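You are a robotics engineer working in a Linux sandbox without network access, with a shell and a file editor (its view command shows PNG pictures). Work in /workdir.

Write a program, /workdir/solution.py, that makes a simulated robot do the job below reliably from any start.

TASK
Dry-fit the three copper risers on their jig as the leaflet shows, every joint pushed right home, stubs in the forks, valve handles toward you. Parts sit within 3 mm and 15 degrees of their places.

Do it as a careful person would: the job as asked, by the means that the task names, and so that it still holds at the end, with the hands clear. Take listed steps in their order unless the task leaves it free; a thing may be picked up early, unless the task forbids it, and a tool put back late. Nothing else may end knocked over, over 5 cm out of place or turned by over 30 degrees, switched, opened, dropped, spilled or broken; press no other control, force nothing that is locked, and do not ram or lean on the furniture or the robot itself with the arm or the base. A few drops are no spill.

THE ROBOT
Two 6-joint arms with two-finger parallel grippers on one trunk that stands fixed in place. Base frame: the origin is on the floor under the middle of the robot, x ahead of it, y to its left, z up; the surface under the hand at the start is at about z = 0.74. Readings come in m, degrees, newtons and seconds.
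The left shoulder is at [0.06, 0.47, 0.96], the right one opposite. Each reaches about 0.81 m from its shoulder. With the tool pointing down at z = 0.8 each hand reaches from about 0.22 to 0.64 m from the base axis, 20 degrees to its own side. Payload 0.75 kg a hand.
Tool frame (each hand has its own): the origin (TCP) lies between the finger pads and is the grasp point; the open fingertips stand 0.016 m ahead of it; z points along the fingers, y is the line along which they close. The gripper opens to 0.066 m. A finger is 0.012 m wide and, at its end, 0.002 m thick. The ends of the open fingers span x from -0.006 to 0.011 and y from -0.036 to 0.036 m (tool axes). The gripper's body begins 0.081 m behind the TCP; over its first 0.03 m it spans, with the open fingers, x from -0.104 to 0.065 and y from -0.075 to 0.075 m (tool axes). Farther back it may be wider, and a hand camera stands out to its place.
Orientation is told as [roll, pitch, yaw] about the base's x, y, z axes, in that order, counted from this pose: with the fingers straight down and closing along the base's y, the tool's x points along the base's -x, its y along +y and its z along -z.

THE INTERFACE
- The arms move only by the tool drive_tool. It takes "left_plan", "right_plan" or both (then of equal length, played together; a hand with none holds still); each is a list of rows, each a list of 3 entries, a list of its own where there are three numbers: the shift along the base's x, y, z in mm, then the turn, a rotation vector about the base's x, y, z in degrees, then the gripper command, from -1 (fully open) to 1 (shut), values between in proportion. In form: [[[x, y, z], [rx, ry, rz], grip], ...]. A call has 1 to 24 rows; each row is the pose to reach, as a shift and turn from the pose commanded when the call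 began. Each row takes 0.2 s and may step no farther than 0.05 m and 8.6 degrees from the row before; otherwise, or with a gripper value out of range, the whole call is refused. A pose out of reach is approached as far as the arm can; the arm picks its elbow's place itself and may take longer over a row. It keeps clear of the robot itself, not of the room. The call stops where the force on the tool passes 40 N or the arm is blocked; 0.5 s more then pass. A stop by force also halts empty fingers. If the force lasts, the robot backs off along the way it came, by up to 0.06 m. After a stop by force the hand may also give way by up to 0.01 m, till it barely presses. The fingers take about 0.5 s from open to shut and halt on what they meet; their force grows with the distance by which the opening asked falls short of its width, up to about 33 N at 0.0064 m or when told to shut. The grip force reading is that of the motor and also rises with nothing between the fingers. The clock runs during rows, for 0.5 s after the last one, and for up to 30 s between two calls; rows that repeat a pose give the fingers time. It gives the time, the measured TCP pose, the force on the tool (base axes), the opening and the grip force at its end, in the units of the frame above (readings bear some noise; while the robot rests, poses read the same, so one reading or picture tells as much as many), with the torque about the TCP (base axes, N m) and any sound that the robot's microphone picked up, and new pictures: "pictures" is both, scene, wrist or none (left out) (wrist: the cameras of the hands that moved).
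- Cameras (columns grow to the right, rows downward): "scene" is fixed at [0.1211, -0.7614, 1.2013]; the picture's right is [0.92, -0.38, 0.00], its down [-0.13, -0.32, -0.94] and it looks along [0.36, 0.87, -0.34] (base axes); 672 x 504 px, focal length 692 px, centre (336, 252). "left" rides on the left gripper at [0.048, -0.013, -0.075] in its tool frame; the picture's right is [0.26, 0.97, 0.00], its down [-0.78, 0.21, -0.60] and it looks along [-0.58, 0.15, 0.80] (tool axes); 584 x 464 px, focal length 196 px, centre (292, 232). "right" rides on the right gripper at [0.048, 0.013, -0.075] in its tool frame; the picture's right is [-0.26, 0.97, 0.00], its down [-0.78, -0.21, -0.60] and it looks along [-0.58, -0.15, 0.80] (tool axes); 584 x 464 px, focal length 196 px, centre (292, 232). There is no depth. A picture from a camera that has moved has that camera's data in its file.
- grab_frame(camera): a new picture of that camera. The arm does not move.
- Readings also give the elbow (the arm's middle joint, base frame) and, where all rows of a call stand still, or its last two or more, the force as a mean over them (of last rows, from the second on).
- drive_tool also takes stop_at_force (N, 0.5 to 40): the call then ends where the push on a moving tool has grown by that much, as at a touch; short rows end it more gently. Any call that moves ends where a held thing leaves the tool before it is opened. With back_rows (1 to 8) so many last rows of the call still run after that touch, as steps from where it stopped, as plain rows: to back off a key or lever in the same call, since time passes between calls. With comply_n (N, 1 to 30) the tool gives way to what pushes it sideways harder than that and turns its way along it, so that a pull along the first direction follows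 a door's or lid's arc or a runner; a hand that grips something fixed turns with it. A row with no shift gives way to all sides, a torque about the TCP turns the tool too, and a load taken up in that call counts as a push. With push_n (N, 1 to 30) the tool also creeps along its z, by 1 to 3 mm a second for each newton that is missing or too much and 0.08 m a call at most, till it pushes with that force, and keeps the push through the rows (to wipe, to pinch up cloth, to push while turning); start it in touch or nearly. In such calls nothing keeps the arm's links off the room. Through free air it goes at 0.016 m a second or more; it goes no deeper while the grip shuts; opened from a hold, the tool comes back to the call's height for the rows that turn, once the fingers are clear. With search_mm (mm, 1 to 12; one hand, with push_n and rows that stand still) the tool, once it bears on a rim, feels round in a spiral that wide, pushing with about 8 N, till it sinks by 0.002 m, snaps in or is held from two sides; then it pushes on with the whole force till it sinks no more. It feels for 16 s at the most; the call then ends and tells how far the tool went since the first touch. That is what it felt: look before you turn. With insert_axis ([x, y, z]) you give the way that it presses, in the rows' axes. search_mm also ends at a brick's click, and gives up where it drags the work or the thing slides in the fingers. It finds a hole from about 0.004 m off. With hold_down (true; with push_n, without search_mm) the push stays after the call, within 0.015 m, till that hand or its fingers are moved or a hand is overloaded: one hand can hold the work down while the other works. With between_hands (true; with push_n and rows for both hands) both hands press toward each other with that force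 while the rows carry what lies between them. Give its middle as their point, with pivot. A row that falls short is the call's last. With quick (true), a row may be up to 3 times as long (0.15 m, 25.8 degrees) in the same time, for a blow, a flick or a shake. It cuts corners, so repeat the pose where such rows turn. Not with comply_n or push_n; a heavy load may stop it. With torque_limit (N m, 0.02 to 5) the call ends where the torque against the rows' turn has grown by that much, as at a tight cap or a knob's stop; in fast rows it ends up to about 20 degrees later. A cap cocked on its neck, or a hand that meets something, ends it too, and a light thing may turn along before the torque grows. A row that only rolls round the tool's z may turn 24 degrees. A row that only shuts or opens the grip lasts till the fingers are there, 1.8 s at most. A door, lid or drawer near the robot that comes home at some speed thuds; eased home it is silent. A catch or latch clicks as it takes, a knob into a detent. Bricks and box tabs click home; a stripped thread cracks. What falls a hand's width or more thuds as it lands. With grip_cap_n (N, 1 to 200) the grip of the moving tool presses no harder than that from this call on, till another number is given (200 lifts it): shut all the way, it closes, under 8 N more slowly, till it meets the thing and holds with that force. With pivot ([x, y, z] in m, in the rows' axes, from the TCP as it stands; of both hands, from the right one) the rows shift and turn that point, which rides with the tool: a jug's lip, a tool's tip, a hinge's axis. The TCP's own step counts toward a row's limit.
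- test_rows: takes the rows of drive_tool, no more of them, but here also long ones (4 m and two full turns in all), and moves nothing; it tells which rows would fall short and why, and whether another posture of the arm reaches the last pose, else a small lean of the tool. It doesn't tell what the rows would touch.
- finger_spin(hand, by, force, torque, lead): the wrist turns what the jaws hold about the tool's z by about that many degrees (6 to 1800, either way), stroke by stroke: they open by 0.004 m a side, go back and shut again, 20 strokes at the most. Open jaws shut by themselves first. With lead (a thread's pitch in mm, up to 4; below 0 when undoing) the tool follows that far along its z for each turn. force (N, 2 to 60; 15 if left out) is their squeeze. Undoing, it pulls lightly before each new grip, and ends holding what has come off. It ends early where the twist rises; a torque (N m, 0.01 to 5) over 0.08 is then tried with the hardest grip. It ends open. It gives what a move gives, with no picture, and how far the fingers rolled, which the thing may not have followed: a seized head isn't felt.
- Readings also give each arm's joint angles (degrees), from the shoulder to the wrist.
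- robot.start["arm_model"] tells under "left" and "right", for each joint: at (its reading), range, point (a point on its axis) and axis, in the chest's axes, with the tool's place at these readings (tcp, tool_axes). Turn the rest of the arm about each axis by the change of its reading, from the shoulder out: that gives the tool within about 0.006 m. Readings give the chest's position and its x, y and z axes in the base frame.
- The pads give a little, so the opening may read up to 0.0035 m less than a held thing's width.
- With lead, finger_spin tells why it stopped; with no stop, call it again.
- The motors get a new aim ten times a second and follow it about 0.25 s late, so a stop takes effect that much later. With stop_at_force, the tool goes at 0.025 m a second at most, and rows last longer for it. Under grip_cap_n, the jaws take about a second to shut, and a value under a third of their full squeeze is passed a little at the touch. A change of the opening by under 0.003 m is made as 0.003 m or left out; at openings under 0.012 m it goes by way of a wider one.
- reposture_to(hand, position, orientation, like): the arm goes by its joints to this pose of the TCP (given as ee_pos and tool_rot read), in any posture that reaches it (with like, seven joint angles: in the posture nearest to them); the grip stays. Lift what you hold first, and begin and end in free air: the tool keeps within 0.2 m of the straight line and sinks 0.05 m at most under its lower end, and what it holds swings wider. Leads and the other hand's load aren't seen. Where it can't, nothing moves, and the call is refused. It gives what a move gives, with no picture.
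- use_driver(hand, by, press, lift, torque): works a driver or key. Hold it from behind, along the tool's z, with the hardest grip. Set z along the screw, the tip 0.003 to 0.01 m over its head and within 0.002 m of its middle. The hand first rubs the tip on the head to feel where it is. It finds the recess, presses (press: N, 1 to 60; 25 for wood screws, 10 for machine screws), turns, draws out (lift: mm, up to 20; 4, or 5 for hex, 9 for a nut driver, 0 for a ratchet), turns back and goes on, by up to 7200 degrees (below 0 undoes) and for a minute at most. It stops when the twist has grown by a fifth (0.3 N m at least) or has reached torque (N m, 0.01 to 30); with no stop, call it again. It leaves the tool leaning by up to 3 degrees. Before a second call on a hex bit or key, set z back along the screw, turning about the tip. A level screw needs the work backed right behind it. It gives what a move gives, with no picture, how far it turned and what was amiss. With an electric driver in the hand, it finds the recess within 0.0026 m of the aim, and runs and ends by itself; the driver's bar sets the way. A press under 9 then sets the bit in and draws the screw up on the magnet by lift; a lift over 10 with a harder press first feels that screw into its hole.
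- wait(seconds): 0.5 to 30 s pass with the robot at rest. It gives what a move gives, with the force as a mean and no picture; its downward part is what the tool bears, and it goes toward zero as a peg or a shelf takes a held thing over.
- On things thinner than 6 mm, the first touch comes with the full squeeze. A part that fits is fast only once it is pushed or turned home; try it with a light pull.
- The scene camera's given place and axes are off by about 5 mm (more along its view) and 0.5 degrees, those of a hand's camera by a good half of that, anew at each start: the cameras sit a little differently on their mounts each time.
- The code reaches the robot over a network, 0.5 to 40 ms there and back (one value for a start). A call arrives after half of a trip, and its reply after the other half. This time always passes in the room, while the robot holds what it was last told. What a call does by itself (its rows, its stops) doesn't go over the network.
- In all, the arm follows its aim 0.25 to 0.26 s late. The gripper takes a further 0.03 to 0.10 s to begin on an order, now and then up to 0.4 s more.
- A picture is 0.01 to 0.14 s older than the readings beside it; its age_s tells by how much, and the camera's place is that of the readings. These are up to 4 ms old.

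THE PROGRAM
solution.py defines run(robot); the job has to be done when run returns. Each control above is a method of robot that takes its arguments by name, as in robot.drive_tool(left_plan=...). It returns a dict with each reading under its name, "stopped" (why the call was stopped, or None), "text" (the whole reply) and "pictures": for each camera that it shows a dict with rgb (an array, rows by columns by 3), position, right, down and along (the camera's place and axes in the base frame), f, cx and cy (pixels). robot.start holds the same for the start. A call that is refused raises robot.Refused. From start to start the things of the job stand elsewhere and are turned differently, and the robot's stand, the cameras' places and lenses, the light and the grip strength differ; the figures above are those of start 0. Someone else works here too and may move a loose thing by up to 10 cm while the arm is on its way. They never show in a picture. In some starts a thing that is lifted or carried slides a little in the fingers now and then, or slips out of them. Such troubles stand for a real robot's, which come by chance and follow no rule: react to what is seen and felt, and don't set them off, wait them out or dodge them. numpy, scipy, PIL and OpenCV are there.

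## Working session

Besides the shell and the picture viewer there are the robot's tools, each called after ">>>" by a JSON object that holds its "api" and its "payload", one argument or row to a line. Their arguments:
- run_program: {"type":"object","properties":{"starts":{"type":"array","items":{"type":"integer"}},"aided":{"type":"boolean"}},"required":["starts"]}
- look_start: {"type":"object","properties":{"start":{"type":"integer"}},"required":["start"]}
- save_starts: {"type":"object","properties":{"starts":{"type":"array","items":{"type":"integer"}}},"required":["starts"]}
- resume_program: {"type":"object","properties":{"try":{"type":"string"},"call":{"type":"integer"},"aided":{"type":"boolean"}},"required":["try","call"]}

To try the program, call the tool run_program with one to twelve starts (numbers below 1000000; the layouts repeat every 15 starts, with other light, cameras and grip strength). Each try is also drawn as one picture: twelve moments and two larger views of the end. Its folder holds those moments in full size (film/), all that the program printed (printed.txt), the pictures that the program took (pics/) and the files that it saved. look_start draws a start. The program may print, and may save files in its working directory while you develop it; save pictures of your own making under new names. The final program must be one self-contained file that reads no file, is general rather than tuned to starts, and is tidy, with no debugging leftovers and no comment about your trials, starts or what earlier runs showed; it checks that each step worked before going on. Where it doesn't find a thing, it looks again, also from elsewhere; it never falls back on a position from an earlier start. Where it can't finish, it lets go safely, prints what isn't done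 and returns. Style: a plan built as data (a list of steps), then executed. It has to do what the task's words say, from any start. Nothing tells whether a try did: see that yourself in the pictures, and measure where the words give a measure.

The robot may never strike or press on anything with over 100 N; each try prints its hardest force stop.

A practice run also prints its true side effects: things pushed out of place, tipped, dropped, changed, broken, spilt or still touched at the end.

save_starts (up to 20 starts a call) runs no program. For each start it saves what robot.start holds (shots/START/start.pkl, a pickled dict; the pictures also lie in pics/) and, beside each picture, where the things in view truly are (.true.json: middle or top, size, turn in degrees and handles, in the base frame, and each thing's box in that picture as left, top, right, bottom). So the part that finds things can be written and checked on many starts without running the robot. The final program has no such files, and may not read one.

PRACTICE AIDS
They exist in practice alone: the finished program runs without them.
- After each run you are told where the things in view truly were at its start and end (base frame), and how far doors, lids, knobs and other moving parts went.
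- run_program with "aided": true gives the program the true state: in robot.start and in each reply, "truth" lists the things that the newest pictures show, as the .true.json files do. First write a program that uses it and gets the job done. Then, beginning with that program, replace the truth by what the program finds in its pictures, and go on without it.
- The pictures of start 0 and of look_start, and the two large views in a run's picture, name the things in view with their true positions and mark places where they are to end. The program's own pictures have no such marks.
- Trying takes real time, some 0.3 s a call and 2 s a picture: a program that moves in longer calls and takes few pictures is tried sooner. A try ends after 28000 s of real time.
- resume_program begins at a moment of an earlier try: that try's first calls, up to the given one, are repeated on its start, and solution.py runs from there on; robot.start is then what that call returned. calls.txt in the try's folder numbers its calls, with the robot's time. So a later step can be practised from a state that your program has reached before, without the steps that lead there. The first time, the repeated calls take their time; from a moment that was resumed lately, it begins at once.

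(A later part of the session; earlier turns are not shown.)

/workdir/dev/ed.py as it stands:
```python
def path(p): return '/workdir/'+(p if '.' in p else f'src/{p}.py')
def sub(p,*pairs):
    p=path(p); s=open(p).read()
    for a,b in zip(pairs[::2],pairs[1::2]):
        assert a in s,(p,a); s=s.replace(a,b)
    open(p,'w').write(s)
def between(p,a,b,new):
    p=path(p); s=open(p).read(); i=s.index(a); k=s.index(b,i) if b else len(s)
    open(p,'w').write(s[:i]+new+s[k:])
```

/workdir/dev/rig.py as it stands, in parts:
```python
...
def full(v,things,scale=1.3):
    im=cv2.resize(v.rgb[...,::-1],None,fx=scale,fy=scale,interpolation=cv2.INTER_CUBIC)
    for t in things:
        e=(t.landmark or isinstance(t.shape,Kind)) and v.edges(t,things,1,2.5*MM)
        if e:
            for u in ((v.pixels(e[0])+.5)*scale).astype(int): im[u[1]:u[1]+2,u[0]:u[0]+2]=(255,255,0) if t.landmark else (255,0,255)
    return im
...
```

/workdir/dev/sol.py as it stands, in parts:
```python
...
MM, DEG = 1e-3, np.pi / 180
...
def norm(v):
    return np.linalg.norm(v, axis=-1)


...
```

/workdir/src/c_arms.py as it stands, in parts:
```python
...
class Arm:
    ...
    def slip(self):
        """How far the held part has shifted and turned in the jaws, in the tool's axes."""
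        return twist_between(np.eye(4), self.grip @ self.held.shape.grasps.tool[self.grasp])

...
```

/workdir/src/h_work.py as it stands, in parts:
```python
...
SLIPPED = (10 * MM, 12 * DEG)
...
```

```bash
cd /workdir && sed -n 520,570p src/h_work.py; cat src/g_job.py
```

```text
            self.search(near=lost[0].middle if lost else None)
            self.confirmed = [part for part in self.loose for old in lost if norm(part.middle - old.middle) < 8 * MM]

    def work(self, agenda):
        """Do the tasks in turn, recovering and trying again when one goes wrong. Gives those that are not done."""
        agenda, tried, skipped, trouble = list(agenda), Counter(), [], None
        while agenda:
            task = action, *steps = agenda[0]
            tried[task] += 1
            if tried[task] > TRIES[action]:
                if action in ("survey", "mount"):
                    break
                del agenda[0]
                skipped += [task] if steps else []
                continue
            try:
                if trouble:
                    self.recover(trouble)
                self.errand = None
                agenda[:1], trouble = getattr(self, action)(*steps) or [], None
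            except Trouble as new:
                print(f"Trouble: {new}.")
                trouble = new
                if isinstance(trouble, Unjoined):
                    agenda[:0] = reviews(*steps[0].below)
                elif isinstance(trouble, (Lost, Missing)) and steps:
                    agenda[:0] = [("make_room",)]
        return skipped + agenda

    def leave(self):
        """Set down what is held, and bring both hands clear of the work."""
        for _ in range(4):
            try:
                self.recover(None)
                return self.park(*self.arms)
            except Trouble as trouble:
                print(f"Trouble: {trouble}.")


def run(robot):
    job = Job(robot)
    undone = job.work(AGENDA)
    job.leave()
    for task in undone:
        print("Not done:", *task)
    if not undone:
        print("All three risers are fitted and checked.")


# ---------------------------------------------------------------- the plan

class Step(namedtuple("Step", "part riser base")):
    """A part goes on a riser, into or onto its base."""

    @property
    def key(self):
        return self.riser, self.part

    @property
    def below(self):
        return self.riser, self.base

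    def __str__(self):
        return f"{self.part} of the {self.riser} riser"


PLAN = [
    Step("medium tube", "cold", "flange"), Step("medium tube", "hot", "flange"), Step("medium tube", "return", "flange"),
    Step("tee", "cold", "medium tube"), Step("tee", "hot", "medium tube"), Step("elbow", "return", "medium tube"),
    Step("long tube", "cold", "tee"), Step("long tube", "hot", "tee"), Step("long tube", "return", "elbow"),
    Step("cap", "cold", "long tube"), Step("cap", "hot", "long tube"), Step("cap", "return", "long tube"),
    Step("short tube", "cold", "tee"), Step("short tube", "hot", "tee"),
    Step("blue valve", "cold", "short tube"), Step("red valve", "hot", "short tube"),
    Step("arrester", "cold", "blue valve"), Step("arrester", "hot", "red valve"),
]

MOUNTING = [("mount", step) for step in PLAN]
AGENDA = ([("survey",), ("tow",), ("make_room",), *MOUNTING[:6], ("make_room",), *MOUNTING[6:]]
          + [("review", step) for part in ("blue valve", "red valve", "arrester", "cap")
             for step in PLAN if step.part == part])

# First views of the left hand (x, y, z in cm; azimuth, tilt, roll in degrees); the right hand mirrors them.
SURVEY = [(34, 18, 93, -30, 5, 0), (45, 27, 93, 20, 30, -60), (42, 14, 93, 5, 55, 0), (36, -2, 93, -20, 40, -40),
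          (52, 8, 94, -15, 58, -150), (54, 22, 94, 10, 50, -160), (43, 2, 93, -55, 35, 120), (33, 8, 93, -50, 15, 90),
          (50, 8, 93, -85, 60, 0), (44, 0, 96, -75, 80, -20)]
# Stretches of the bench to look over, from the jig (mm), and the room that things not yet seen may take.
ZONES = [(-230, 290), (-210, 150), (-70, 140), (-40, 270), (70, 220), (60, 50), (40, -170), (-200, -170), (-190, 0)]
UNSEEN = Shape(box((200, 900), (-900, 900), (700, 860), False),
               Hull([(x, y, z) for x, z in ((560, 740), (900, 740), (900, 1100), (770, 1100)) for y in (-900, 900)], False))
CLUTTER = Shape(box((-312, 200), (-400, 400), (-BOARD, 66), False))


def reviews(riser, *parts):
    """The tasks of looking at those of the named parts that a riser has."""
    return [("review", step) for part in parts for step in PLAN if step.key == (riser, part)]


def is_level(T):
    return abs(T[2, 2]) < 0.5


def ring(radius, z=0):
    return turn(2, np.arange(6) * np.pi / 3)[:, :, 0] * radius + z * Z


# ---------------------------------------------------------------- knowing the bench

class Surveyor(Body):
    """Keeps the map: the fixtures, the loose parts, and the mounted ones with their places, by riser and name."""

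    def __init__(self, robot):
        super().__init__(robot)
        self.fixtures, self.loose, self.mounted, self.places = [Thing("bench", UNSEEN, np.eye(4))], [], {}, {}
        self.vanished, self.confirmed, self.snags, self.errand = [], [], [], None

    def things(self, *but):
        return [thing for thing in [*self.fixtures, *self.mounted.values(), *self.loose] if thing not in but]

    def go(self, arm, *goals):
        """Move to the first of these postures to which there is a clear way; the narrower the way, the slower."""
        for berth, q in itertools.product(BERTHS, goals):
            path = route(arm, q, self.things(arm.held) + self.other(arm).things(), berth)
            if path is not None:
                return self.move({arm: path}, berth + 4 * MM)
        raise NoWay(f"the {arm.name} arm finds no clear way")

    def park(self, *arms):
        """Bring arms to their rest. If one is hemmed in by the other, that goes first."""
        for arm in arms:
            if np.abs(arm.q - PARK).max() > 5 * DEG:
                try:
                    self.go(arm, PARK)
                except NoWay:
                    self.go(self.other(arm), PARK)
                    self.go(arm, PARK)

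    def look(self, arm):
        """A new picture. Loose parts in whose places it shows the bare mat are noted."""
        view = View(self.robot.grab_frame(camera=arm.name)["pictures"][arm.name], arm, self.other(arm))
        self.vanished += [part for part in self.loose if view.frames(part.middle) and view.mat_share(part) > 0.85
                          and not hidden(part.middle[None], view.eye, opaque(self.things(part)), 5 * MM)]
        return view

    def take_stock(self):
        for part in self.vanished:
            if part in self.loose and part not in self.confirmed:
                raise Lost(part)

    def photograph(self):
        """The first pictures, each time from a slightly different height."""
        self.move({arm: PARK for arm in self.arms})
        views, lift = [], RNG.uniform(0, 1.5)
        for arm in self.arms:
            for x, y, z, azimuth, tilt, roll in SURVEY:
                R = leaning(-arm.sign * azimuth * DEG, tilt * DEG, -arm.sign * roll * DEG)
                self.go(arm, arm.solve(frame(R, np.array([x, -arm.sign * y, z + lift]) / 100)))
                views.append(self.look(arm))
            self.park(arm)
        return views

    def furnish(self, jig, points):
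        self.jig, self.bench = Thing("jig", JIG, jig), jig @ shift(-BOARD * MM * Z)
        self.fixtures = [Thing("bench", BENCH, jig), self.jig, Thing("plinth", PLINTH, np.eye(4)),
                         Thing("leaflet", LEAFLET, find_leaflet(points, jig))]
        self.fixtures += [Thing("furniture", shape, jig) for shape in (RACK, CRADLE, *NEIGHBOURS)]
        for riser, place in FLANGES.items():
            self.places[riser, "flange"] = jig @ place
            self.mounted[riser, "flange"] = Thing("flange", FLANGE, self.places[riser, "flange"])
        for part, riser, base in PLAN:
            self.places[riser, part] = self.places[riser, base] @ outlet(base, part)
        self.landmarks = [self.jig, *self.mounted.values()]

    def missing(self):
        have = Counter(thing.name for thing in self.things())
        return list((Counter(step.part for step in PLAN) - have).elements())

    def scout(self, spots, slant):
        """Look down on spots of the bench, each from a direction taken by chance."""
        views, clutter = [], Thing("clutter", CLUTTER, self.jig.T)
        self.fixtures.append(clutter)
        for spot in spots:
            arm, wish = self.left if spot[1] > 0 else self.right, unit(Z + slant * ring(1)[RNG.integers(6)])
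            try:
                self.park(self.other(arm))
                self.go(arm, *viewpoints(arm, spot + ring(70 * MM), self.things(), self.things(clutter),
                                         lambda way: 8 * (1 - way @ wish), (0.16, 0.25)))
                views.append(self.look(arm))
            except Trouble:
                continue
        self.fixtures.remove(clutter)
        return views

    def search(self, views=(), near=None):
        """Find the missing parts: near a spot, if there is one to suspect, then all over the bench."""
        self.park(*self.arms)
        views, zones = list(views), apply(self.bench, np.c_[ZONES, np.full(len(ZONES), 10)] * MM)
        rounds = [(zones, 0.2, near is not None), (zones, 0.7, near is not None), (zones, 0.7, True)]
        if near is not None:
            rounds[1] = rounds[0]
            rounds[0] = (np.r_[near[:2], BENCH_HEIGHT + 10 * MM] + ring(50 * MM)[[0, 2, 3, 5]], 0.5, True)
        for spots, slant, anyhow in rounds:
            views += self.scout(spots, slant)
            chart = Chart(views, self.jig.T)
            self.loose = [part for part in self.loose if not chart.lacks(part)]
            self.loose += find_parts(chart, self.missing(), self.things(), anyhow)
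            if not self.missing():
                break
        self.park(*self.arms)

    def survey(self):
        views = self.photograph()
        points = calibrate(self.arms, views)
        self.furnish(find_jig(views), points)
        self.search(views)


# ---------------------------------------------------------------- choosing what to do

class Planner(Surveyor):
    """Finds grasps, and places on the bench to change them."""

    def station(self, part, poses, way, built, **options):
        fixed = self.fixtures[1:] + [thing for thing in built or self.mounted.values() if thing is not part]
        movable = [thing for thing in self.loose if thing is not part]
        return Station(part.shape, poses, way, self.bench, fixed, movable, self.snags, **options)

    def resting(self, part, T, built=None, far=False):
        """The station of a part that rests at T. If that is far off, the hand may lean well over to the side."""
        kind, spins = part.shape, np.zeros(1)
        poses = shift(max(-apply(inv(self.bench) @ T, kind.skin)[:, 2].min(), 0) * Z) @ T @ kind.likenesses
        if kind.spins_freely(T):
            spins = np.arange(0, 360, 10) * DEG
        elif kind.round:
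            spins = np.add.outer((0, 180), np.arange(-30, 31, 5) if far else (-10, 0, 10)).ravel() * DEG
            poses = poses @ frame(turn(2, np.arctan2(poses[:, 2, 1], poses[:, 2, 0])))
        poses = (poses[:, None] @ frame(turn(2, spins))).reshape(-1, 4, 4)
        stubs = [thing for thing in built or self.mounted.values() if is_level(thing.T)]
        roofed = clearance([(kind, shift(np.outer((30, 45), MM * Z)) @ T)], stubs, 20 * MM).min() < 15 * MM
        way = np.outer((0, 8) if roofed else (0, 15, 45), MM * Z)
        return self.station(part, poses, way, built, costs=3 * roofed, dip=9 * MM * far)

    def source(self, part, built=None):
        return self.resting(part, part.T, built, min(norm(part.middle - arm.shoulder) for arm in self.arms) > 0.64)

    def target(self, part, step, built=None):
        """The station at a step's joint. A stub comes down into its fork, and the jaws close level on what lies level."""
        place = self.places[step.key]
        poses = place @ frame(turn(2, np.arange(0, 360, 6) * DEG if part.shape.round else np.zeros(1)))
        axis, up = place[:3, 2] * MM, self.bench[:3, 2] * MM
        if not is_level(place):
            return self.station(part, poses, [-axis, 14 * axis, 28 * axis], built, care=4)
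        way = [-6 * axis, 17 * axis, 18 * axis + 24 * up if step.part == "long tube" else 28 * axis]
        costs = 20 * np.abs(poses[:, 2, 1]) ** (2 if step.part == "long tube" else 3)
        return self.station(part, poses, way, built, costs=costs, care=4)

    def built_before(self, step):
        """The flanges and the parts that are to be in place before a step."""
        return self.landmarks[1:] + [Thing(name, KINDS[name], self.places[riser, name])
                                     for name, riser, _ in PLAN[:PLAN.index(step)]]

    def free_spots(self, part, shunned):
        """The roomiest spots in front of the jig, off the sweep of the shunned visits: left, middle and right."""
        x, y = grid(np.arange(-270, -140, 10), np.arange(-220, 290, 10))
        spots = apply(self.bench, np.c_[x, y, 0 * x] * MM)
        gaps = [thing.shape.distance(apply(inv(thing.T), spots + 5 * MM * Z)) for thing in self.things(part)[1:]]
        gaps += [norm((spots[:, None] + 40 * MM * Z - visit.sweep) * (1, 1, 0.6)).min(1) - 25 * MM for visit in shunned]
        room = np.min(gaps + [(x + 330) * MM], 0)
        merit = np.minimum(room, norm(part.shape.half) + 45 * MM) - 0.1 * np.abs(spots[:, 0] - 0.38)
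        sides = np.digitize(spots[:, 1], (-0.06, 0.08)) + 9 * (room < 23 * MM)
        return [spots[sides == side][merit[sides == side].argmax()] for side in range(3) if side in sides]

    def stages(self, part, built=None, shunned=()):
        """The stations where a part may be set down."""
        kind = part.shape
        rests = kind.rests[:{"tee": 2, "elbow": 1}.get(part.name, 2 if abs(part.T[2, 2]) < 0.9 else 1)]
        poses = [frame(self.bench[:3, :3] @ turn(2, yaw * DEG), spot) @ rest
                 for spot in self.free_spots(part, shunned) for rest in rests
                 for yaw in range(0, 1 if kind.spins_freely(rest) else 180 if "tube" in part.name else 360, 20)]
        room = clearance([(kind, np.reshape(poses, (-1, 4, 4)))], self.things(part)[1:], 15 * MM)
        return [self.resting(part, T, built) for T in itertools.compress(poses, room > 14 * MM)]

    def staging(self, part, step, limit=np.inf, shunned=()):
        """The best move that sets a part down where it can be taken for its step, or failing that, anywhere."""
        kind, built = part.shape, self.built_before(step)
        source, stages, target = self.source(part), self.stages(part, built, shunned), self.target(part, step, built)
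        onward, best = [(target, kind.joining)] + ([] if limit < np.inf else [(None, 0)]), None
        if not choose_grasp(self.arms, [source], kind.carrying, limit):
            return None
        for goal, merit in onward:
            bounds = [bound(self.arms, [source, stage], kind.carrying)
                      + (bound(self.arms, [stage, goal], merit) if goal else 0) for stage in stages]
            for rank, i in enumerate(np.argsort(bounds)):
                if bounds[i] + 0.1 * rank < limit:
                    second = choose_grasp(self.arms, [stages[i], goal], merit, limit) if goal else Move(20, None, None, None)
                    first = second and choose_grasp(self.arms, [source, stages[i]], kind.carrying, limit - second.cost)
                    if first:
                        best = first._replace(cost=first.cost + second.cost)
                        limit = best.cost
            if best:
                return best
        return None

    def next_move(self, step):
        """The part to take for a step, the move, and whether that move goes to the joint."""
        parts = [part for part in self.loose if part.name == step.part]
        if not parts:
            raise Missing(f"no {step.part} is to be found")
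        target, best, limit = self.target(parts[0], step), None, np.inf
        for part in parts:
            target = self.target(part, step) if self.crowds_jig(part) or self.crowds_jig(parts[0]) else target
            move = choose_grasp(self.arms, [self.source(part), target], part.shape.joining, limit)
            if move:
                best, limit = (part, move, True), move.cost
        ideal = choose_grasp(self.arms, [target], parts[0].shape.joining)
        if not ideal:
            raise Trouble(f"no hand can reach the {step.riser} riser with a {step.part}")
        for part in parts:
            move = limit - DETOUR > ideal.cost + 1.5 and self.staging(part, step, limit - DETOUR)
            if move:
                best, limit = (part, move, False), move.cost + DETOUR
        if not best:
            raise Lost(parts[0], "lies where no hand can take it")
        return best

    def towing(self, valve, step):
        """The long tube to tow a valve by, the move, and the shortest haul along the jig that brings it in easy reach."""
        poses, up, options = self.places[step.key] @ frame(turn(2, np.arange(0, 360, 6) * DEG)), MM * Z, []
        for side in (1, -1):
            hauls = (self.jig.T[:3, :3] @ (3, side * length, 0) * MM for length in range(60, 240, 20))
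            haul = next((haul for haul in hauls if choose_grasp(
                self.arms, [self.resting(valve, shift(0.9 * haul) @ valve.T)], valve.shape.carrying, 3)), None)
            track = [] if haul is None else [(valve.shape, shift(np.outer(np.linspace(0.1, 1, 10), haul)) @ valve.T)]
            if not track or clearance(track, [*self.fixtures[1:], *self.mounted.values()], ROOM).min() < 0:
                continue
            way = [-up, 14 * up, haul / 2, haul, haul + 28 * up, 28 * up]
            for tube in (part for part in self.loose if part.name == "long tube"):
                stations = [self.source(tube), self.station(tube, poses, way, None)]
                if move := choose_grasp(self.arms, stations, tube.shape.joining):
                    move.visits[1].blockers += [part for part in self.loose if part is not valve
                                                and clearance(track, [part], 10 * MM).min() < 10 * MM]
                    options.append((tube, move, haul))
        if not options:
            raise Trouble(f"the {valve.name} cannot be brought within reach")
        return min(options, key=lambda option: option[1].cost)

    def crowds_jig(self, part):
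        x, y, _ = apply(inv(self.jig.T), part.middle)
        return x > -0.14 and abs(y) < 0.3

    def last_use(self, part):
        return [step for step in PLAN if step.part == part.name][-1]

    def shut_in(self, part):
        """Whether the risers will make a part much harder to take by the time it is needed."""
        now, later = (choose_grasp(self.arms, [self.source(part, built)], part.shape.carrying)
                      for built in (None, self.built_before(self.last_use(part))))
        return bool(now) and (not later or later.cost > now.cost + 2)
```

```bash
cd /workdir && cat src/c_arms.py; cat build.py; cat dev/trial.py; cat tmp/fin.py
```

```text
# ---------------------------------------------------------------- driving soft joints

STIFFNESS = np.array([95.0, 265, 300, 67, 120, 30])
FRICTION = np.radians([0.26, 0.09, 0.36, 0.08, 0.06, 0.27])
GEAR_LOSS = np.array([0, 0.53, 0, 0, 0, 0])
MOMENTS = (4.8, 2.7, 0.57)
NUDGE = np.radians([0, 0, 0, 0, 0, 2.0])
PARK = np.radians([0, -20, 100, 0, 80, 0])


class Arm:
    """One arm. `q` is where its joints truly stand, `aim` what the robot has been told, as it counts them."""

    def __init__(self, name, reading):
        self.name, self.sign = name, 1 if name == "right" else -1
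        self.shoulder = np.array([0.06, -0.47 * self.sign, 0.96])
        self.offset, self.mount, self.excess = np.zeros((3, 6))
        self.opening, self.gauge, self.held, self.grip, self.grasp, self.bias = OPEN, OPEN, None, None, None, np.eye(4)
        self.read(reading)
        self.guess_aim()
        picture = reading["pictures"][name]
        axes = Rotation.from_matrix(np.array([picture[key] for key in ("right", "down", "along")]).T).as_matrix()
        self.lens = inv(self.read_pose) @ frame(axes, picture["position"])

    def read(self, reading):
        def get(key):
            return np.array(reading[f"{self.name}_{key}"], float)

        coarse = np.radians(get("joint angles"))[[0, 1, 3, 4, 5, 6]] * [self.sign, 1, 1, self.sign, 1, self.sign]
        R = Rotation.from_euler("xyz", get("tool_rot"), degrees=True).as_matrix() @ leaning(0, 0, 0)
        self.read_pose = frame(R, get("ee_pos"))
        self.counted = coarse
        J = self.jacobian(coarse) / np.array([0.1 * MM] * 3 + [0.04 * DEG] * 3)[:, None]
        miss = twist_between(self.pose(coarse), self.read_pose) / np.array([0.1 * MM] * 3 + [0.04 * DEG] * 3)
        self.counted = coarse + np.linalg.solve(J.T @ J + np.eye(6) / (0.04 * DEG) ** 2, J.T @ miss)
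        self.width = float(get("width"))
        if self.held:
            self.held.T = self.pose() @ self.grip

    def guess_aim(self):
        """Reckon from the readings what the robot aims at: at the start, and after it has stopped a call."""
        self.aim, self.journeys = self.counted - 0.8 * self.sag(self.counted), 0

    def learn(self, overshoot, far):
        """A move through free air has overshot its goal. The mean over long moves tells how far off the aim was guessed."""
        self.journeys += far
        drift = far * overshoot / (self.journeys + 1)
        self.aim = self.aim + drift
        self.excess = np.clip(self.excess + 0.35 * np.clip(overshoot - drift, -0.6 * DEG, 0.6 * DEG), -DEG, DEG)

    @property
    def q(self):
        return self.counted + self.offset

    def holds(self):
        """Whether the jaws are still kept apart by the part they took."""
        return bool(self.held) and self.width > 0.5 * self.gauge

    def slip(self):
        """How far the held part has shifted and turned in the jaws, in the tool's axes."""
        return twist_between(np.eye(4), self.grip @ self.held.shape.grasps.tool[self.grasp])

    def pose(self, q=None):
        return chain(self.shoulder, self.q if q is None else q)[0]

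    def camera(self, q=None):
        return self.pose(q) @ twisted(self.lens, self.mount)

    def movers(self, q, opening, load=True):
        """The shapes of forearm, gripper and load, with their frames in the postures q."""
        T, points, axes = chain(self.shoulder, q)
        along, across = axes[..., 3, :], axes[..., 4, :]
        forearm = frame(np.stack([along, across, np.cross(along, across)], -1), points[..., 3, :])
        return hand(T, opening) + [(FOREARM, forearm)] + ([(self.held.shape, T @ self.grip)] if load and self.held else [])

    def things(self, q=None):
        return [Thing(self.name, shape, T) for shape, T in self.movers(self.q if q is None else q, self.width, False)]

    def solve(self, T):
        return inverse(self.shoulder, T)

    def jacobian(self, q, point=(0, 0, 0)):
        T, points, axes = chain(self.shoulder, q)
        return np.vstack([np.cross(axes, apply(T, point) - points).T, axes.T])

    def sag(self, q):
        """How far the arm's weight bends each joint."""
        T, points, axes = chain(self.shoulder, q)
        links = (points[..., 2, :] - points[..., 1, :], points[..., 3, :] - points[..., 2, :], T[..., :3, 2])
        return sum(moment * (axes * np.cross(unit(link), -Z)[..., None, :]).sum(-1) * (np.arange(6) < joints)
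                   for link, moment, joints in zip(links, MOMENTS, (2, 3, 6))) / STIFFNESS

    def friction(self, q):
        """How far each joint's aim has to lead it before it moves."""
        return FRICTION + GEAR_LOSS * np.abs(self.sag(q))

    def line(self, T):
        """Postures along the straight line to the tool frame T."""
        A = self.pose()
        x = twist_between(A, T)
        n = int(max(norm(x[:3]) / (8 * MM), norm(x[3:]) / (4 * DEG))) + 1
        path = self.solve(np.array([twisted(A, x * (i + 1) / n) for i in range(n)]))
        if not np.abs(np.diff(np.vstack([self.q, path]), axis=0)).max() < 45 * DEG:
            raise Trouble(f"the {self.name} arm cannot follow a straight line there")
        return path

    def trim(self, start, T, point, axis, slack):
        """A posture close by that puts a point of the tool as T does. Stiff joints stay put where they can."""
        across = np.eye(3) - np.outer(axis, axis)
        W = block_diag(across / (0.25 * MM) + np.outer(axis, axis) / slack, (across + 0.25 * np.outer(axis, axis)) / DEG)
        options = []
        for moving in itertools.product((False, True), repeat=3):
            q, use = start.copy(), np.array(moving + (True,) * 3)
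            for _ in range(3):
                A = self.pose(q)
                miss = W @ np.r_[apply(T, point) - apply(A, point), twist_between(A, T)[3:]]
                J = (W @ self.jacobian(q, point))[:, use]
                damping = 1 / (8 * DEG) ** 2
                step = np.linalg.solve(J.T @ J + damping * np.eye(use.sum()), J.T @ miss + damping * (start - q)[use])
                q[use] += step
            options.append((((miss - J @ step) ** 2).sum() + np.dot(moving, (1, 1, 2.5)), q))
        return min(options, key=lambda option: option[0])[1]

    def paced(self, path, pace):
        """Postures along a path, one for each row, that ease in and out."""
        knots = np.vstack([self.q, path])
        count = (np.abs(np.diff(knots, axis=0)).max(1) / (2 * DEG)).astype(int) + 1
        fine = np.vstack([knots[:1]] + [np.linspace(a, b, n + 1)[1:] for a, b, n in zip(knots, knots[1:], count)])
        T = self.pose(fine)
        steps = np.max([norm(np.diff(T[:, :3, 3], axis=0)) / pace,
                        norm(to_rotvec(T[1:, :3, :3] @ np.swapaxes(T[:-1, :3, :3], 1, 2))) / min(7 * DEG, pace / 0.15),
                        np.abs(np.diff(fine, axis=0)).max(1) / (10 * DEG)], axis=0)
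        s = np.r_[0, np.cumsum(steps + 1e-9)]
        n = int(s[-1] + min(s[-1], 1)) + 1
        speed = np.minimum(np.minimum(np.arange(1, n + 1) / 1.5, np.arange(n, 0, -1) / 2.5), 1)
        at = np.cumsum(speed) / speed.sum() * s[-1]
        return np.stack([np.interp(at, s, column) for column in fine.T], 1)

    def schedule(self, path, pace, push=None):
        """Aims that make the joints follow a path against their friction, and then exert a push or come to ease."""
        rows, slow = self.paced(path, pace), pace < 20 * MM
        driven = np.abs(rows - self.q).max(0) > 0.02 * DEG
        self.excess *= np.exp(-np.abs(rows - self.q).max() / (30 * DEG))
        lead = self.aim + self.sag(self.counted) - self.counted
        friction, aims = self.friction(rows[-1]), []
        ease = ~driven * np.clip(lead + self.excess, -friction - 0.1 * DEG, friction + 0.1 * DEG) - self.excess
        if push is not None:
            ease = ease + self.jacobian(rows[-1], push[1])[:3].T @ push[0] / STIFFNESS

        def add(q, way, rate, until=np.inf):
            nonlocal lead
            while True:
                gap = ease + friction * way * driven - lead
                lead = lead + gap / max(1, np.abs(gap).max() / rate)
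                aims.append(q - self.offset - self.sag(q - self.offset) + lead)
                if np.abs(gap).max() - rate <= until:
                    return

        way = np.sign(rows[0] - self.q)
        if slow and driven[1:3].any():
            add(self.q, way, 0.5 * DEG, 0.2 * DEG)
        for before, q in zip([self.q, *rows], rows):
            way = np.where(np.abs(q - before) > 1e-5, np.sign(q - before), way)
            add(q, way, 0.8 * DEG)
        if driven[:3].any():
            add(rows[-1], way, 0.5 * DEG, 0)
        if push is None:
            for nudge in (1, -1, 0):
                add(rows[-1], 0, 0.35 * DEG)
                aims[-1] += slow * nudge * NUDGE
        return np.array(aims), driven

    def stir(self, q, point, axis, radii):
        """Changes of aim that circle a point of the tool round an axis, by the joints that move easily."""
        J, ease = self.jacobian(q, point), np.array([0.25, 0, 0, 1, 1, 1])
        A = np.vstack([np.linalg.svd(axis[None])[2][1:] @ J[:3], 0.3 * axis @ J[:3], 0.02 * J[3:]]) * ease
        phase = np.arange(len(radii)) + RNG.uniform(0, 2 * np.pi)
        circle = np.c_[np.cos(phase), np.sin(phase)] * np.array(radii)[:, None] * MM
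        changes = ease * (np.linalg.solve(A.T @ A + 0.015 ** 2 * np.eye(6), A.T)[:, :2] @ circle.T).T
        return changes + (ease > 0) * np.clip(3 * np.diff(changes, axis=0, prepend=0), -FRICTION, FRICTION)


class Body:
    """Both arms, and the calls that move them."""

    def __init__(self, robot):
        self.robot = robot
        self.left, self.right = self.arms = [Arm(name, robot.start) for name in ("left", "right")]

    def other(self, arm):
        return self.left if arm is self.right else self.right

    def play(self, aims):
        """Send rows of aims to the robot."""
        count = max(map(len, aims.values()))
        for first in range(0, count, 24):
            plans, ends = {}, {}
            for arm, rows in aims.items():
                rows = rows[np.minimum(np.arange(first, min(first + 24, count)), len(rows) - 1)]
                ends[arm], twists = rows[-1].copy(), [twist_between(arm.pose(arm.aim), T) for T in arm.pose(rows)]
                plans[arm.name + "_plan"] = [[(x[:3] / MM).tolist(), (x[3:] / DEG).tolist(), 1 - 2 * arm.opening / OPEN]
                                             for x in twists]
            try:
                reply = self.robot.drive_tool(**plans)
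            except self.robot.Refused as refusal:
                raise Trouble(f"the robot refuses a move ({refusal})") from None
            for arm in self.arms:
                arm.aim = ends.get(arm, arm.aim)
                arm.read(reply)
            stop = reply["stopped"] or next((key for key in reply if "out of reach" in key), None)
            if stop:
                for arm in aims:
                    arm.guess_aim()
                raise Trouble(stop)
            if any(arm.held and not arm.holds() for arm in aims):
                raise Trouble("a part has slipped from the fingers")

    def move(self, paths, pace=30 * MM, free=True):
        """Follow joint paths at `pace` per row."""
        plans, starts = {arm: arm.schedule(path, pace) for arm, path in paths.items()}, {arm: arm.q for arm in paths}
        self.play({arm: aims for arm, (aims, _) in plans.items()})
        for arm, path in paths.items() if free else ():
            arm.learn(plans[arm][1] * (arm.q - np.atleast_2d(path)[-1]), np.abs(arm.q - starts[arm]).max() > 30 * DEG)

    def slide(self, arm, T, pace=12 * MM, free=True):
        self.move({arm: arm.line(T)}, pace, free)

    def settle(self, arm, T, point, axis, within, slack):
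        """Trim the arm till a point of the tool is where T puts it, `within` across an axis and `slack` along it."""
        for _ in range(4):
            miss, askew = apply(T, point) - apply(arm.pose(), point), norm(twist_between(arm.pose(), T)[3:])
            if norm(np.cross(miss, axis)) < within and abs(miss @ axis) < slack and askew < 3 * DEG:
                return
            self.move({arm: arm.trim(arm.q, T, point, axis, slack)}, 4 * MM)

    def push(self, arm, T, axis, force, radii=()):
        """Move the held part or the fingertips against an axis to where the tool frame T puts it, add a force, then stir."""
        tip = arm.grip[:3, 3] if arm.held else FINGERTIP
        end = arm.trim(arm.q, T, tip, axis, 0.5 * MM)
        aims = arm.schedule([end], 2.5 * MM, (-force * axis, tip))[0]
        self.play({arm: np.vstack([aims, aims[-1] + arm.stir(end, tip, axis, (*radii, 0))])})

    def ease(self, arm):
        """Take the load off the joints where they stand."""
        self.play({arm: np.linspace(arm.aim, arm.counted - arm.sag(arm.counted), 4)[1:]})

    def set_jaws(self, arm, opening):
        arm.opening = opening
        self.play({arm: np.tile(arm.aim, (2, 1))})
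import glob,sys
s=''.join(open(f).read() for f in sorted(glob.glob('/workdir/src/[a-z]_*.py')))
open('/workdir/dev/sol.py','w').write(s)
if 'final' in sys.argv: open('/workdir/solution.py','w').write(s)
from rig import *
import glob,copy,resource
TN={'medium cut':'medium tube','long cut':'long tube','short cut':'short tube','tee':'tee','elbow':'elbow','end cap':'cap','red-':'red valve','blue-':'blue valve','arrester':'arrester'}
def kind_of(t): return next((v for k,v in TN.items() if k in t['name']),t['name'])
def fact(t): c=np.array(t['centre'])*1e3; return f"{kind_of(t)[:4]}({c[0]:.0f},{c[1]:.0f},{c[2]:.0f} t{t['tilt']} y{t['yaw']:.0f})"
def facts(j,riser):
    if riser=='bench': return ' '.join(fact(t) for t in j.robot.seen if 'red-' in t['name'] or t['centre'][2]>.8 and 'long' in t['name'])
    p=j.places[riser,'flange'][:3,3]
    return ' '.join(fact(t) for t in sorted(j.robot.seen,key=lambda t:t['centre'][2]) if abs(t['centre'][1]-p[1])<.025 and abs(t['centre'][0]-p[0]+.05)<.09 and t['centre'][2]>.785)
def near(j,p):
    T=[t for t in j.robot.seen if kind_of(t)==p.name]
    return fact(min(T,key=lambda t:norm(np.array(t['centre'])-p.middle))) if T else ''
def off(j,key):
    p=j.mounted[key]; P=j.places[key]; d=(p.middle-apply(P,p.shape.middle))/MM; w=twist_between(P,p.T)[3:]/DEG
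    return f"{key[1][:4]}[{d[0]:.1f} {d[1]:.1f} {d[2]:.1f}|{w[0]:.0f} {w[1]:.0f} {w[2]:.0f}]"
def wrap(name,before=None,after=None):
    f=getattr(Job,name)
    def g(j,*a,**k):
        if before: before(j,*a,**k)
        r=f(j,*a,**k)
        if after: after(j,r,*a,**k)
        return r
    setattr(Job,name,g)
LAST={}
_fit=sol.fit
def fit(views,things,loose,*a,**k):
    who=sys._getframe(1).f_code.co_name
    if who in('measure','sights','fault') and len(loose)+(who=='sights')>1:
        s=LAST['spy']; V=[copy.copy(v) for v in views]
        for v in V: v.rgb=cv2.imencode('.png',v.rgb,[cv2.IMWRITE_PNG_COMPRESSION,1])[1]; v.arm=None
        os.makedirs('fits',exist_ok=True); os.path.exists(f'fits/{s.n:04d}_{who}.pkl') or dump((V,things,loose,a,k,s.seen),f'fits/{s.n:04d}_{who}.pkl')
    r=_fit(views,things,loose,*a,**k); LAST.update(views=views,things=list(things)+[t for t in loose if t not in things],shares={**LAST['shares'],**r} if who=='measure' and len(loose)==1 else r); return r
sol.fit=fit
def snap(j,tag,P,size=150):
    V=LAST['views']; sheet([crop(v,LAST['things'],P,size,3) for v in V[:4]],min(len(V),4),f'{j.robot.n:04d}_{tag}.jpg')
def sh(): return ' '.join(f'{x:.2f}' for x in LAST['shares'].values())
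def m_after(j,seat,arm,step,pose,doubt):
    part=arm.held; b=(apply(arm.bias,part.T[:3,3])-part.T[:3,3])/MM
    x=None if seat is None else (inv(frame(swing(Z,seat[:3,2]),seat[:3,3]))@part.T)
    G=part.shape.grasps.tool[arm.grasp]; s=twist_between(inv(G),arm.grip)
    j.robot.say('  meas',None if x is None else f'{(x[:3,3]/MM).round(1)} tilt {angle_between(x[:3,2],Z)/DEG:.0f}',sh(),'bias',b.round(1),'slip',(s[:3]/MM).round(1),(s[3:]/DEG).round(),off(j,(step.riser,step.base)),facts(j,step.riser))
    T=part.T; part.T=inv(arm.bias)@T; snap(j,'m',pose[:3,3]); part.T=T
wrap('measure',after=m_after)
wrap('advance',after=lambda j,r,arm,seat,out,force,radii=():j.robot.say(f'     push to {out/MM:.1f} {force}N -> {r/MM:.1f} aside {apart(arm.held.T,seat)[1]/MM:.1f}',j.robot.last[arm.name+'_wrist_force']))
wrap('hover',after=lambda j,r,arm,seat,out,lift=0:j.robot.say('     hover',(np.array(apart(arm.held.T,shift(lift*Z)@seat))/MM).round(1)))
wrap('lay',after=lambda j,r,arm,step,place,out=0:j.robot.say('     lay',((arm.held.T-place)[:3,3]/MM).round(1)))
wrap('take',before=lambda j,part,m:j.robot.say('take',told(j,part,m)),after=lambda j,r,part,m:j.robot.say('  width',m.arm.width))
def s_before(j,arm,part): LAST['was']=part.T
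def s_after(j,r,arm,part):
    d=twist_between(LAST['was'],part.T); j.robot.say('  sight',r,sh(),(d[:3]/MM).round(1),(d[3:]/DEG).round(),(part.middle/MM).round(1),near(j,part)); snap(j,'s',part.middle,200)
wrap('sights',s_before,s_after)
wrap('set_down',after=lambda j,r,arm,v:j.robot.say('  set down'))
wrap('recover',before=lambda j,t:j.robot.say('RECOVER',t,t and [f.name for f in traceback.extract_tb(t.__traceback__) if f.name!='g']),after=lambda j,r,t:checkpoint(j,f'recovered, missing {j.missing()}'))
def w_after(j,r,arm,step,visit,spent=()):
    w=j.other(arm).camera()[:3,3]-visit.pose[:3,3]; w0=apply(visit.tool,EYE)-visit.pose[:3,3]
    j.robot.say(f'  watch d{norm(w)/MM:.0f} axis{angle_between(w,visit.pose[:3,2])/DEG:.0f} own{angle_between(w,w0)/DEG:.0f}')
wrap('watch',after=w_after)
def g_after(j,r,step,views):
    p,b=j.mounted[step.key],j.mounted[step.below]
    j.robot.say('  fault',r,sh(),off(j,step.below),off(j,step.key),f'rel {apart(p.T,b.T@outlet(step.base,step.part))[0]/MM:.1f}',facts(j,step.riser)); snap(j,'g',p.middle,220)
wrap('fault',after=g_after)
def checkpoint(j,tag): dump(j,f'cp{j.robot.n:04d}.pkl'); j.robot.say('==',tag,f'clock {j.robot.last["clock"]:.0f} cpu {time.process_time():.0f} mem {resource.getrusage(0).ru_maxrss//1000}')
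for a in ('mount','refit','review','nudge'): wrap(a,after=lambda j,r,step,a=a:checkpoint(j,f'{a} {step.riser} {step.part} -> {[t[0] for t in r]}'))
wrap('fingering',after=lambda j,r,cap:j.robot.say('finger',r[0].name,tool(r[1])))
wrap('survey',after=lambda j,r:checkpoint(j,f'survey jig {j.jig.T[:3,3]/MM} missing {j.missing()}'))
wrap('search',after=lambda j,r,*a,**k:j.robot.say('search done, missing',j.missing(),[f'{p.name[:4]}{(p.middle/MM).round().astype(int).tolist()}' for p in j.loose]))
def finish(j,agenda):
    undone=j.work(agenda); j.leave(); undone=[' '.join(map(str,t)) for t in undone]; j.robot.say('UNDONE',undone); print('undone',len(undone),undone[:3])
def rest_of(j): return [t for t in AGENDA[3:] if t[0]!='mount' or t[1].key not in j.mounted]
def trial(robot,body,cp=None):
    s=LAST['spy']=Spy(robot)
    if cp: j=load(cp,s); s.n=int(cp[-8:-4]); j.__dict__.setdefault('confirmed',[]); j.__dict__.setdefault('snags',[]); j.errand=None
    else: j=Job(s)
    try: body(j)
    except Exception: s.say(traceback.format_exc()); checkpoint(j,'crash')
    finally: s.close()
"final truth against the nominal places"
import sys,pickle,re,numpy as np
NOM={'medium':[(0,80,800),(0,0,800),(0,-80,796.5)],'tee':[(-8,80,845),(-8,0,845)],'elbow':[(-9.7,-80,835.4)],'long':[(-59.8,80,845),(-59.8,0,845),(-63.3,-80,845)],
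'cap':[(-100.9,80,845),(-100.9,0,845),(-104.4,-80,845)],'short':[(0,80,879.5),(0,0,879.5)],'valve':[(-11,80,914),(-11,0,914)],'arrester':[(0,80,966),(0,0,966)]}
def judge(T,x0,y0):
    out=[];worst=0
    for t in T:
        k=next((k for k in NOM if k in t['name']),None)
        if not k: continue
        c=np.array(t['centre'])*1e3-(x0,y0,0); d=c-np.array(NOM[k]); i=np.linalg.norm(d,axis=1).argmin(); e=np.linalg.norm(d[i]); worst=max(worst,e)
        if e>1.9: out.append(f"{'HCR'[i] if k!='elbow' else 'R'}-{k}({d[i][0]:.0f},{d[i][1]:.0f},{d[i][2]:.0f})={e:.1f}")
    return worst,out
if __name__=='__main__':
  for run in sys.argv[1:]:
    log=pickle.load(open(f'/workdir/runs/{run}/log.pkl','rb')); L=open(f'/workdir/runs/{run}/exp.txt').read().split('\n')
    jig=[float(x) for x in re.search(r'jig \[ *([-\d.]+) +([-\d.]+)',[l for l in L if 'survey jig' in l][0]).groups()]
    x0=round((jig[0]-545)/50)*50+545; y0=round(jig[1]/50)*50
    T=next(x[2]['truth'] for x in log[::-1] if x[2].get('truth')); w,o=judge(T,x0,y0)
    print(run,len(log),len(T),f'worst {w:.1f}',*o)
```

```bash
cd /workdir && python3 - <<'E'
import sys; sys.path.insert(0,'dev')
from ed import sub
sub('h_work','SLIPPED = (10 * MM, 12 * DEG)','SLIPPED = np.r_[np.full(3, 10 * MM), np.radians((20, 12, 20))]',
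 '(norm(arm.slip().reshape(2, 3)) > SLIPPED).any()','(np.abs(arm.slip()) > SLIPPED).any()')
E
grep -n SLIPPED src/h_work.py; python3 build.py; cp tmp/full.py solution.py; cat solution.py; python3 -c "import sys; sys.path.insert(0,'dev'); import sol"; df -h . | tail -1; free -m; du -sh runs
```

```text
132:SLIPPED = np.r_[np.full(3, 10 * MM), np.radians((20, 12, 20))]
303:                if not left or state == "entered" and presses > 5 or (np.abs(arm.slip()) > SLIPPED).any():
import sys; sys.path.insert(0,'/workdir/dev')
from trial import *
def body(j): finish(j,AGENDA)
def run(robot): trial(robot,body)
/dev/vda        252G   11G   71G  14% /
               total        used        free      shared  buff/cache   available
Mem:            3984         403        3432          13         412        3581
Swap:              0           0           0
8.9G	runs
```

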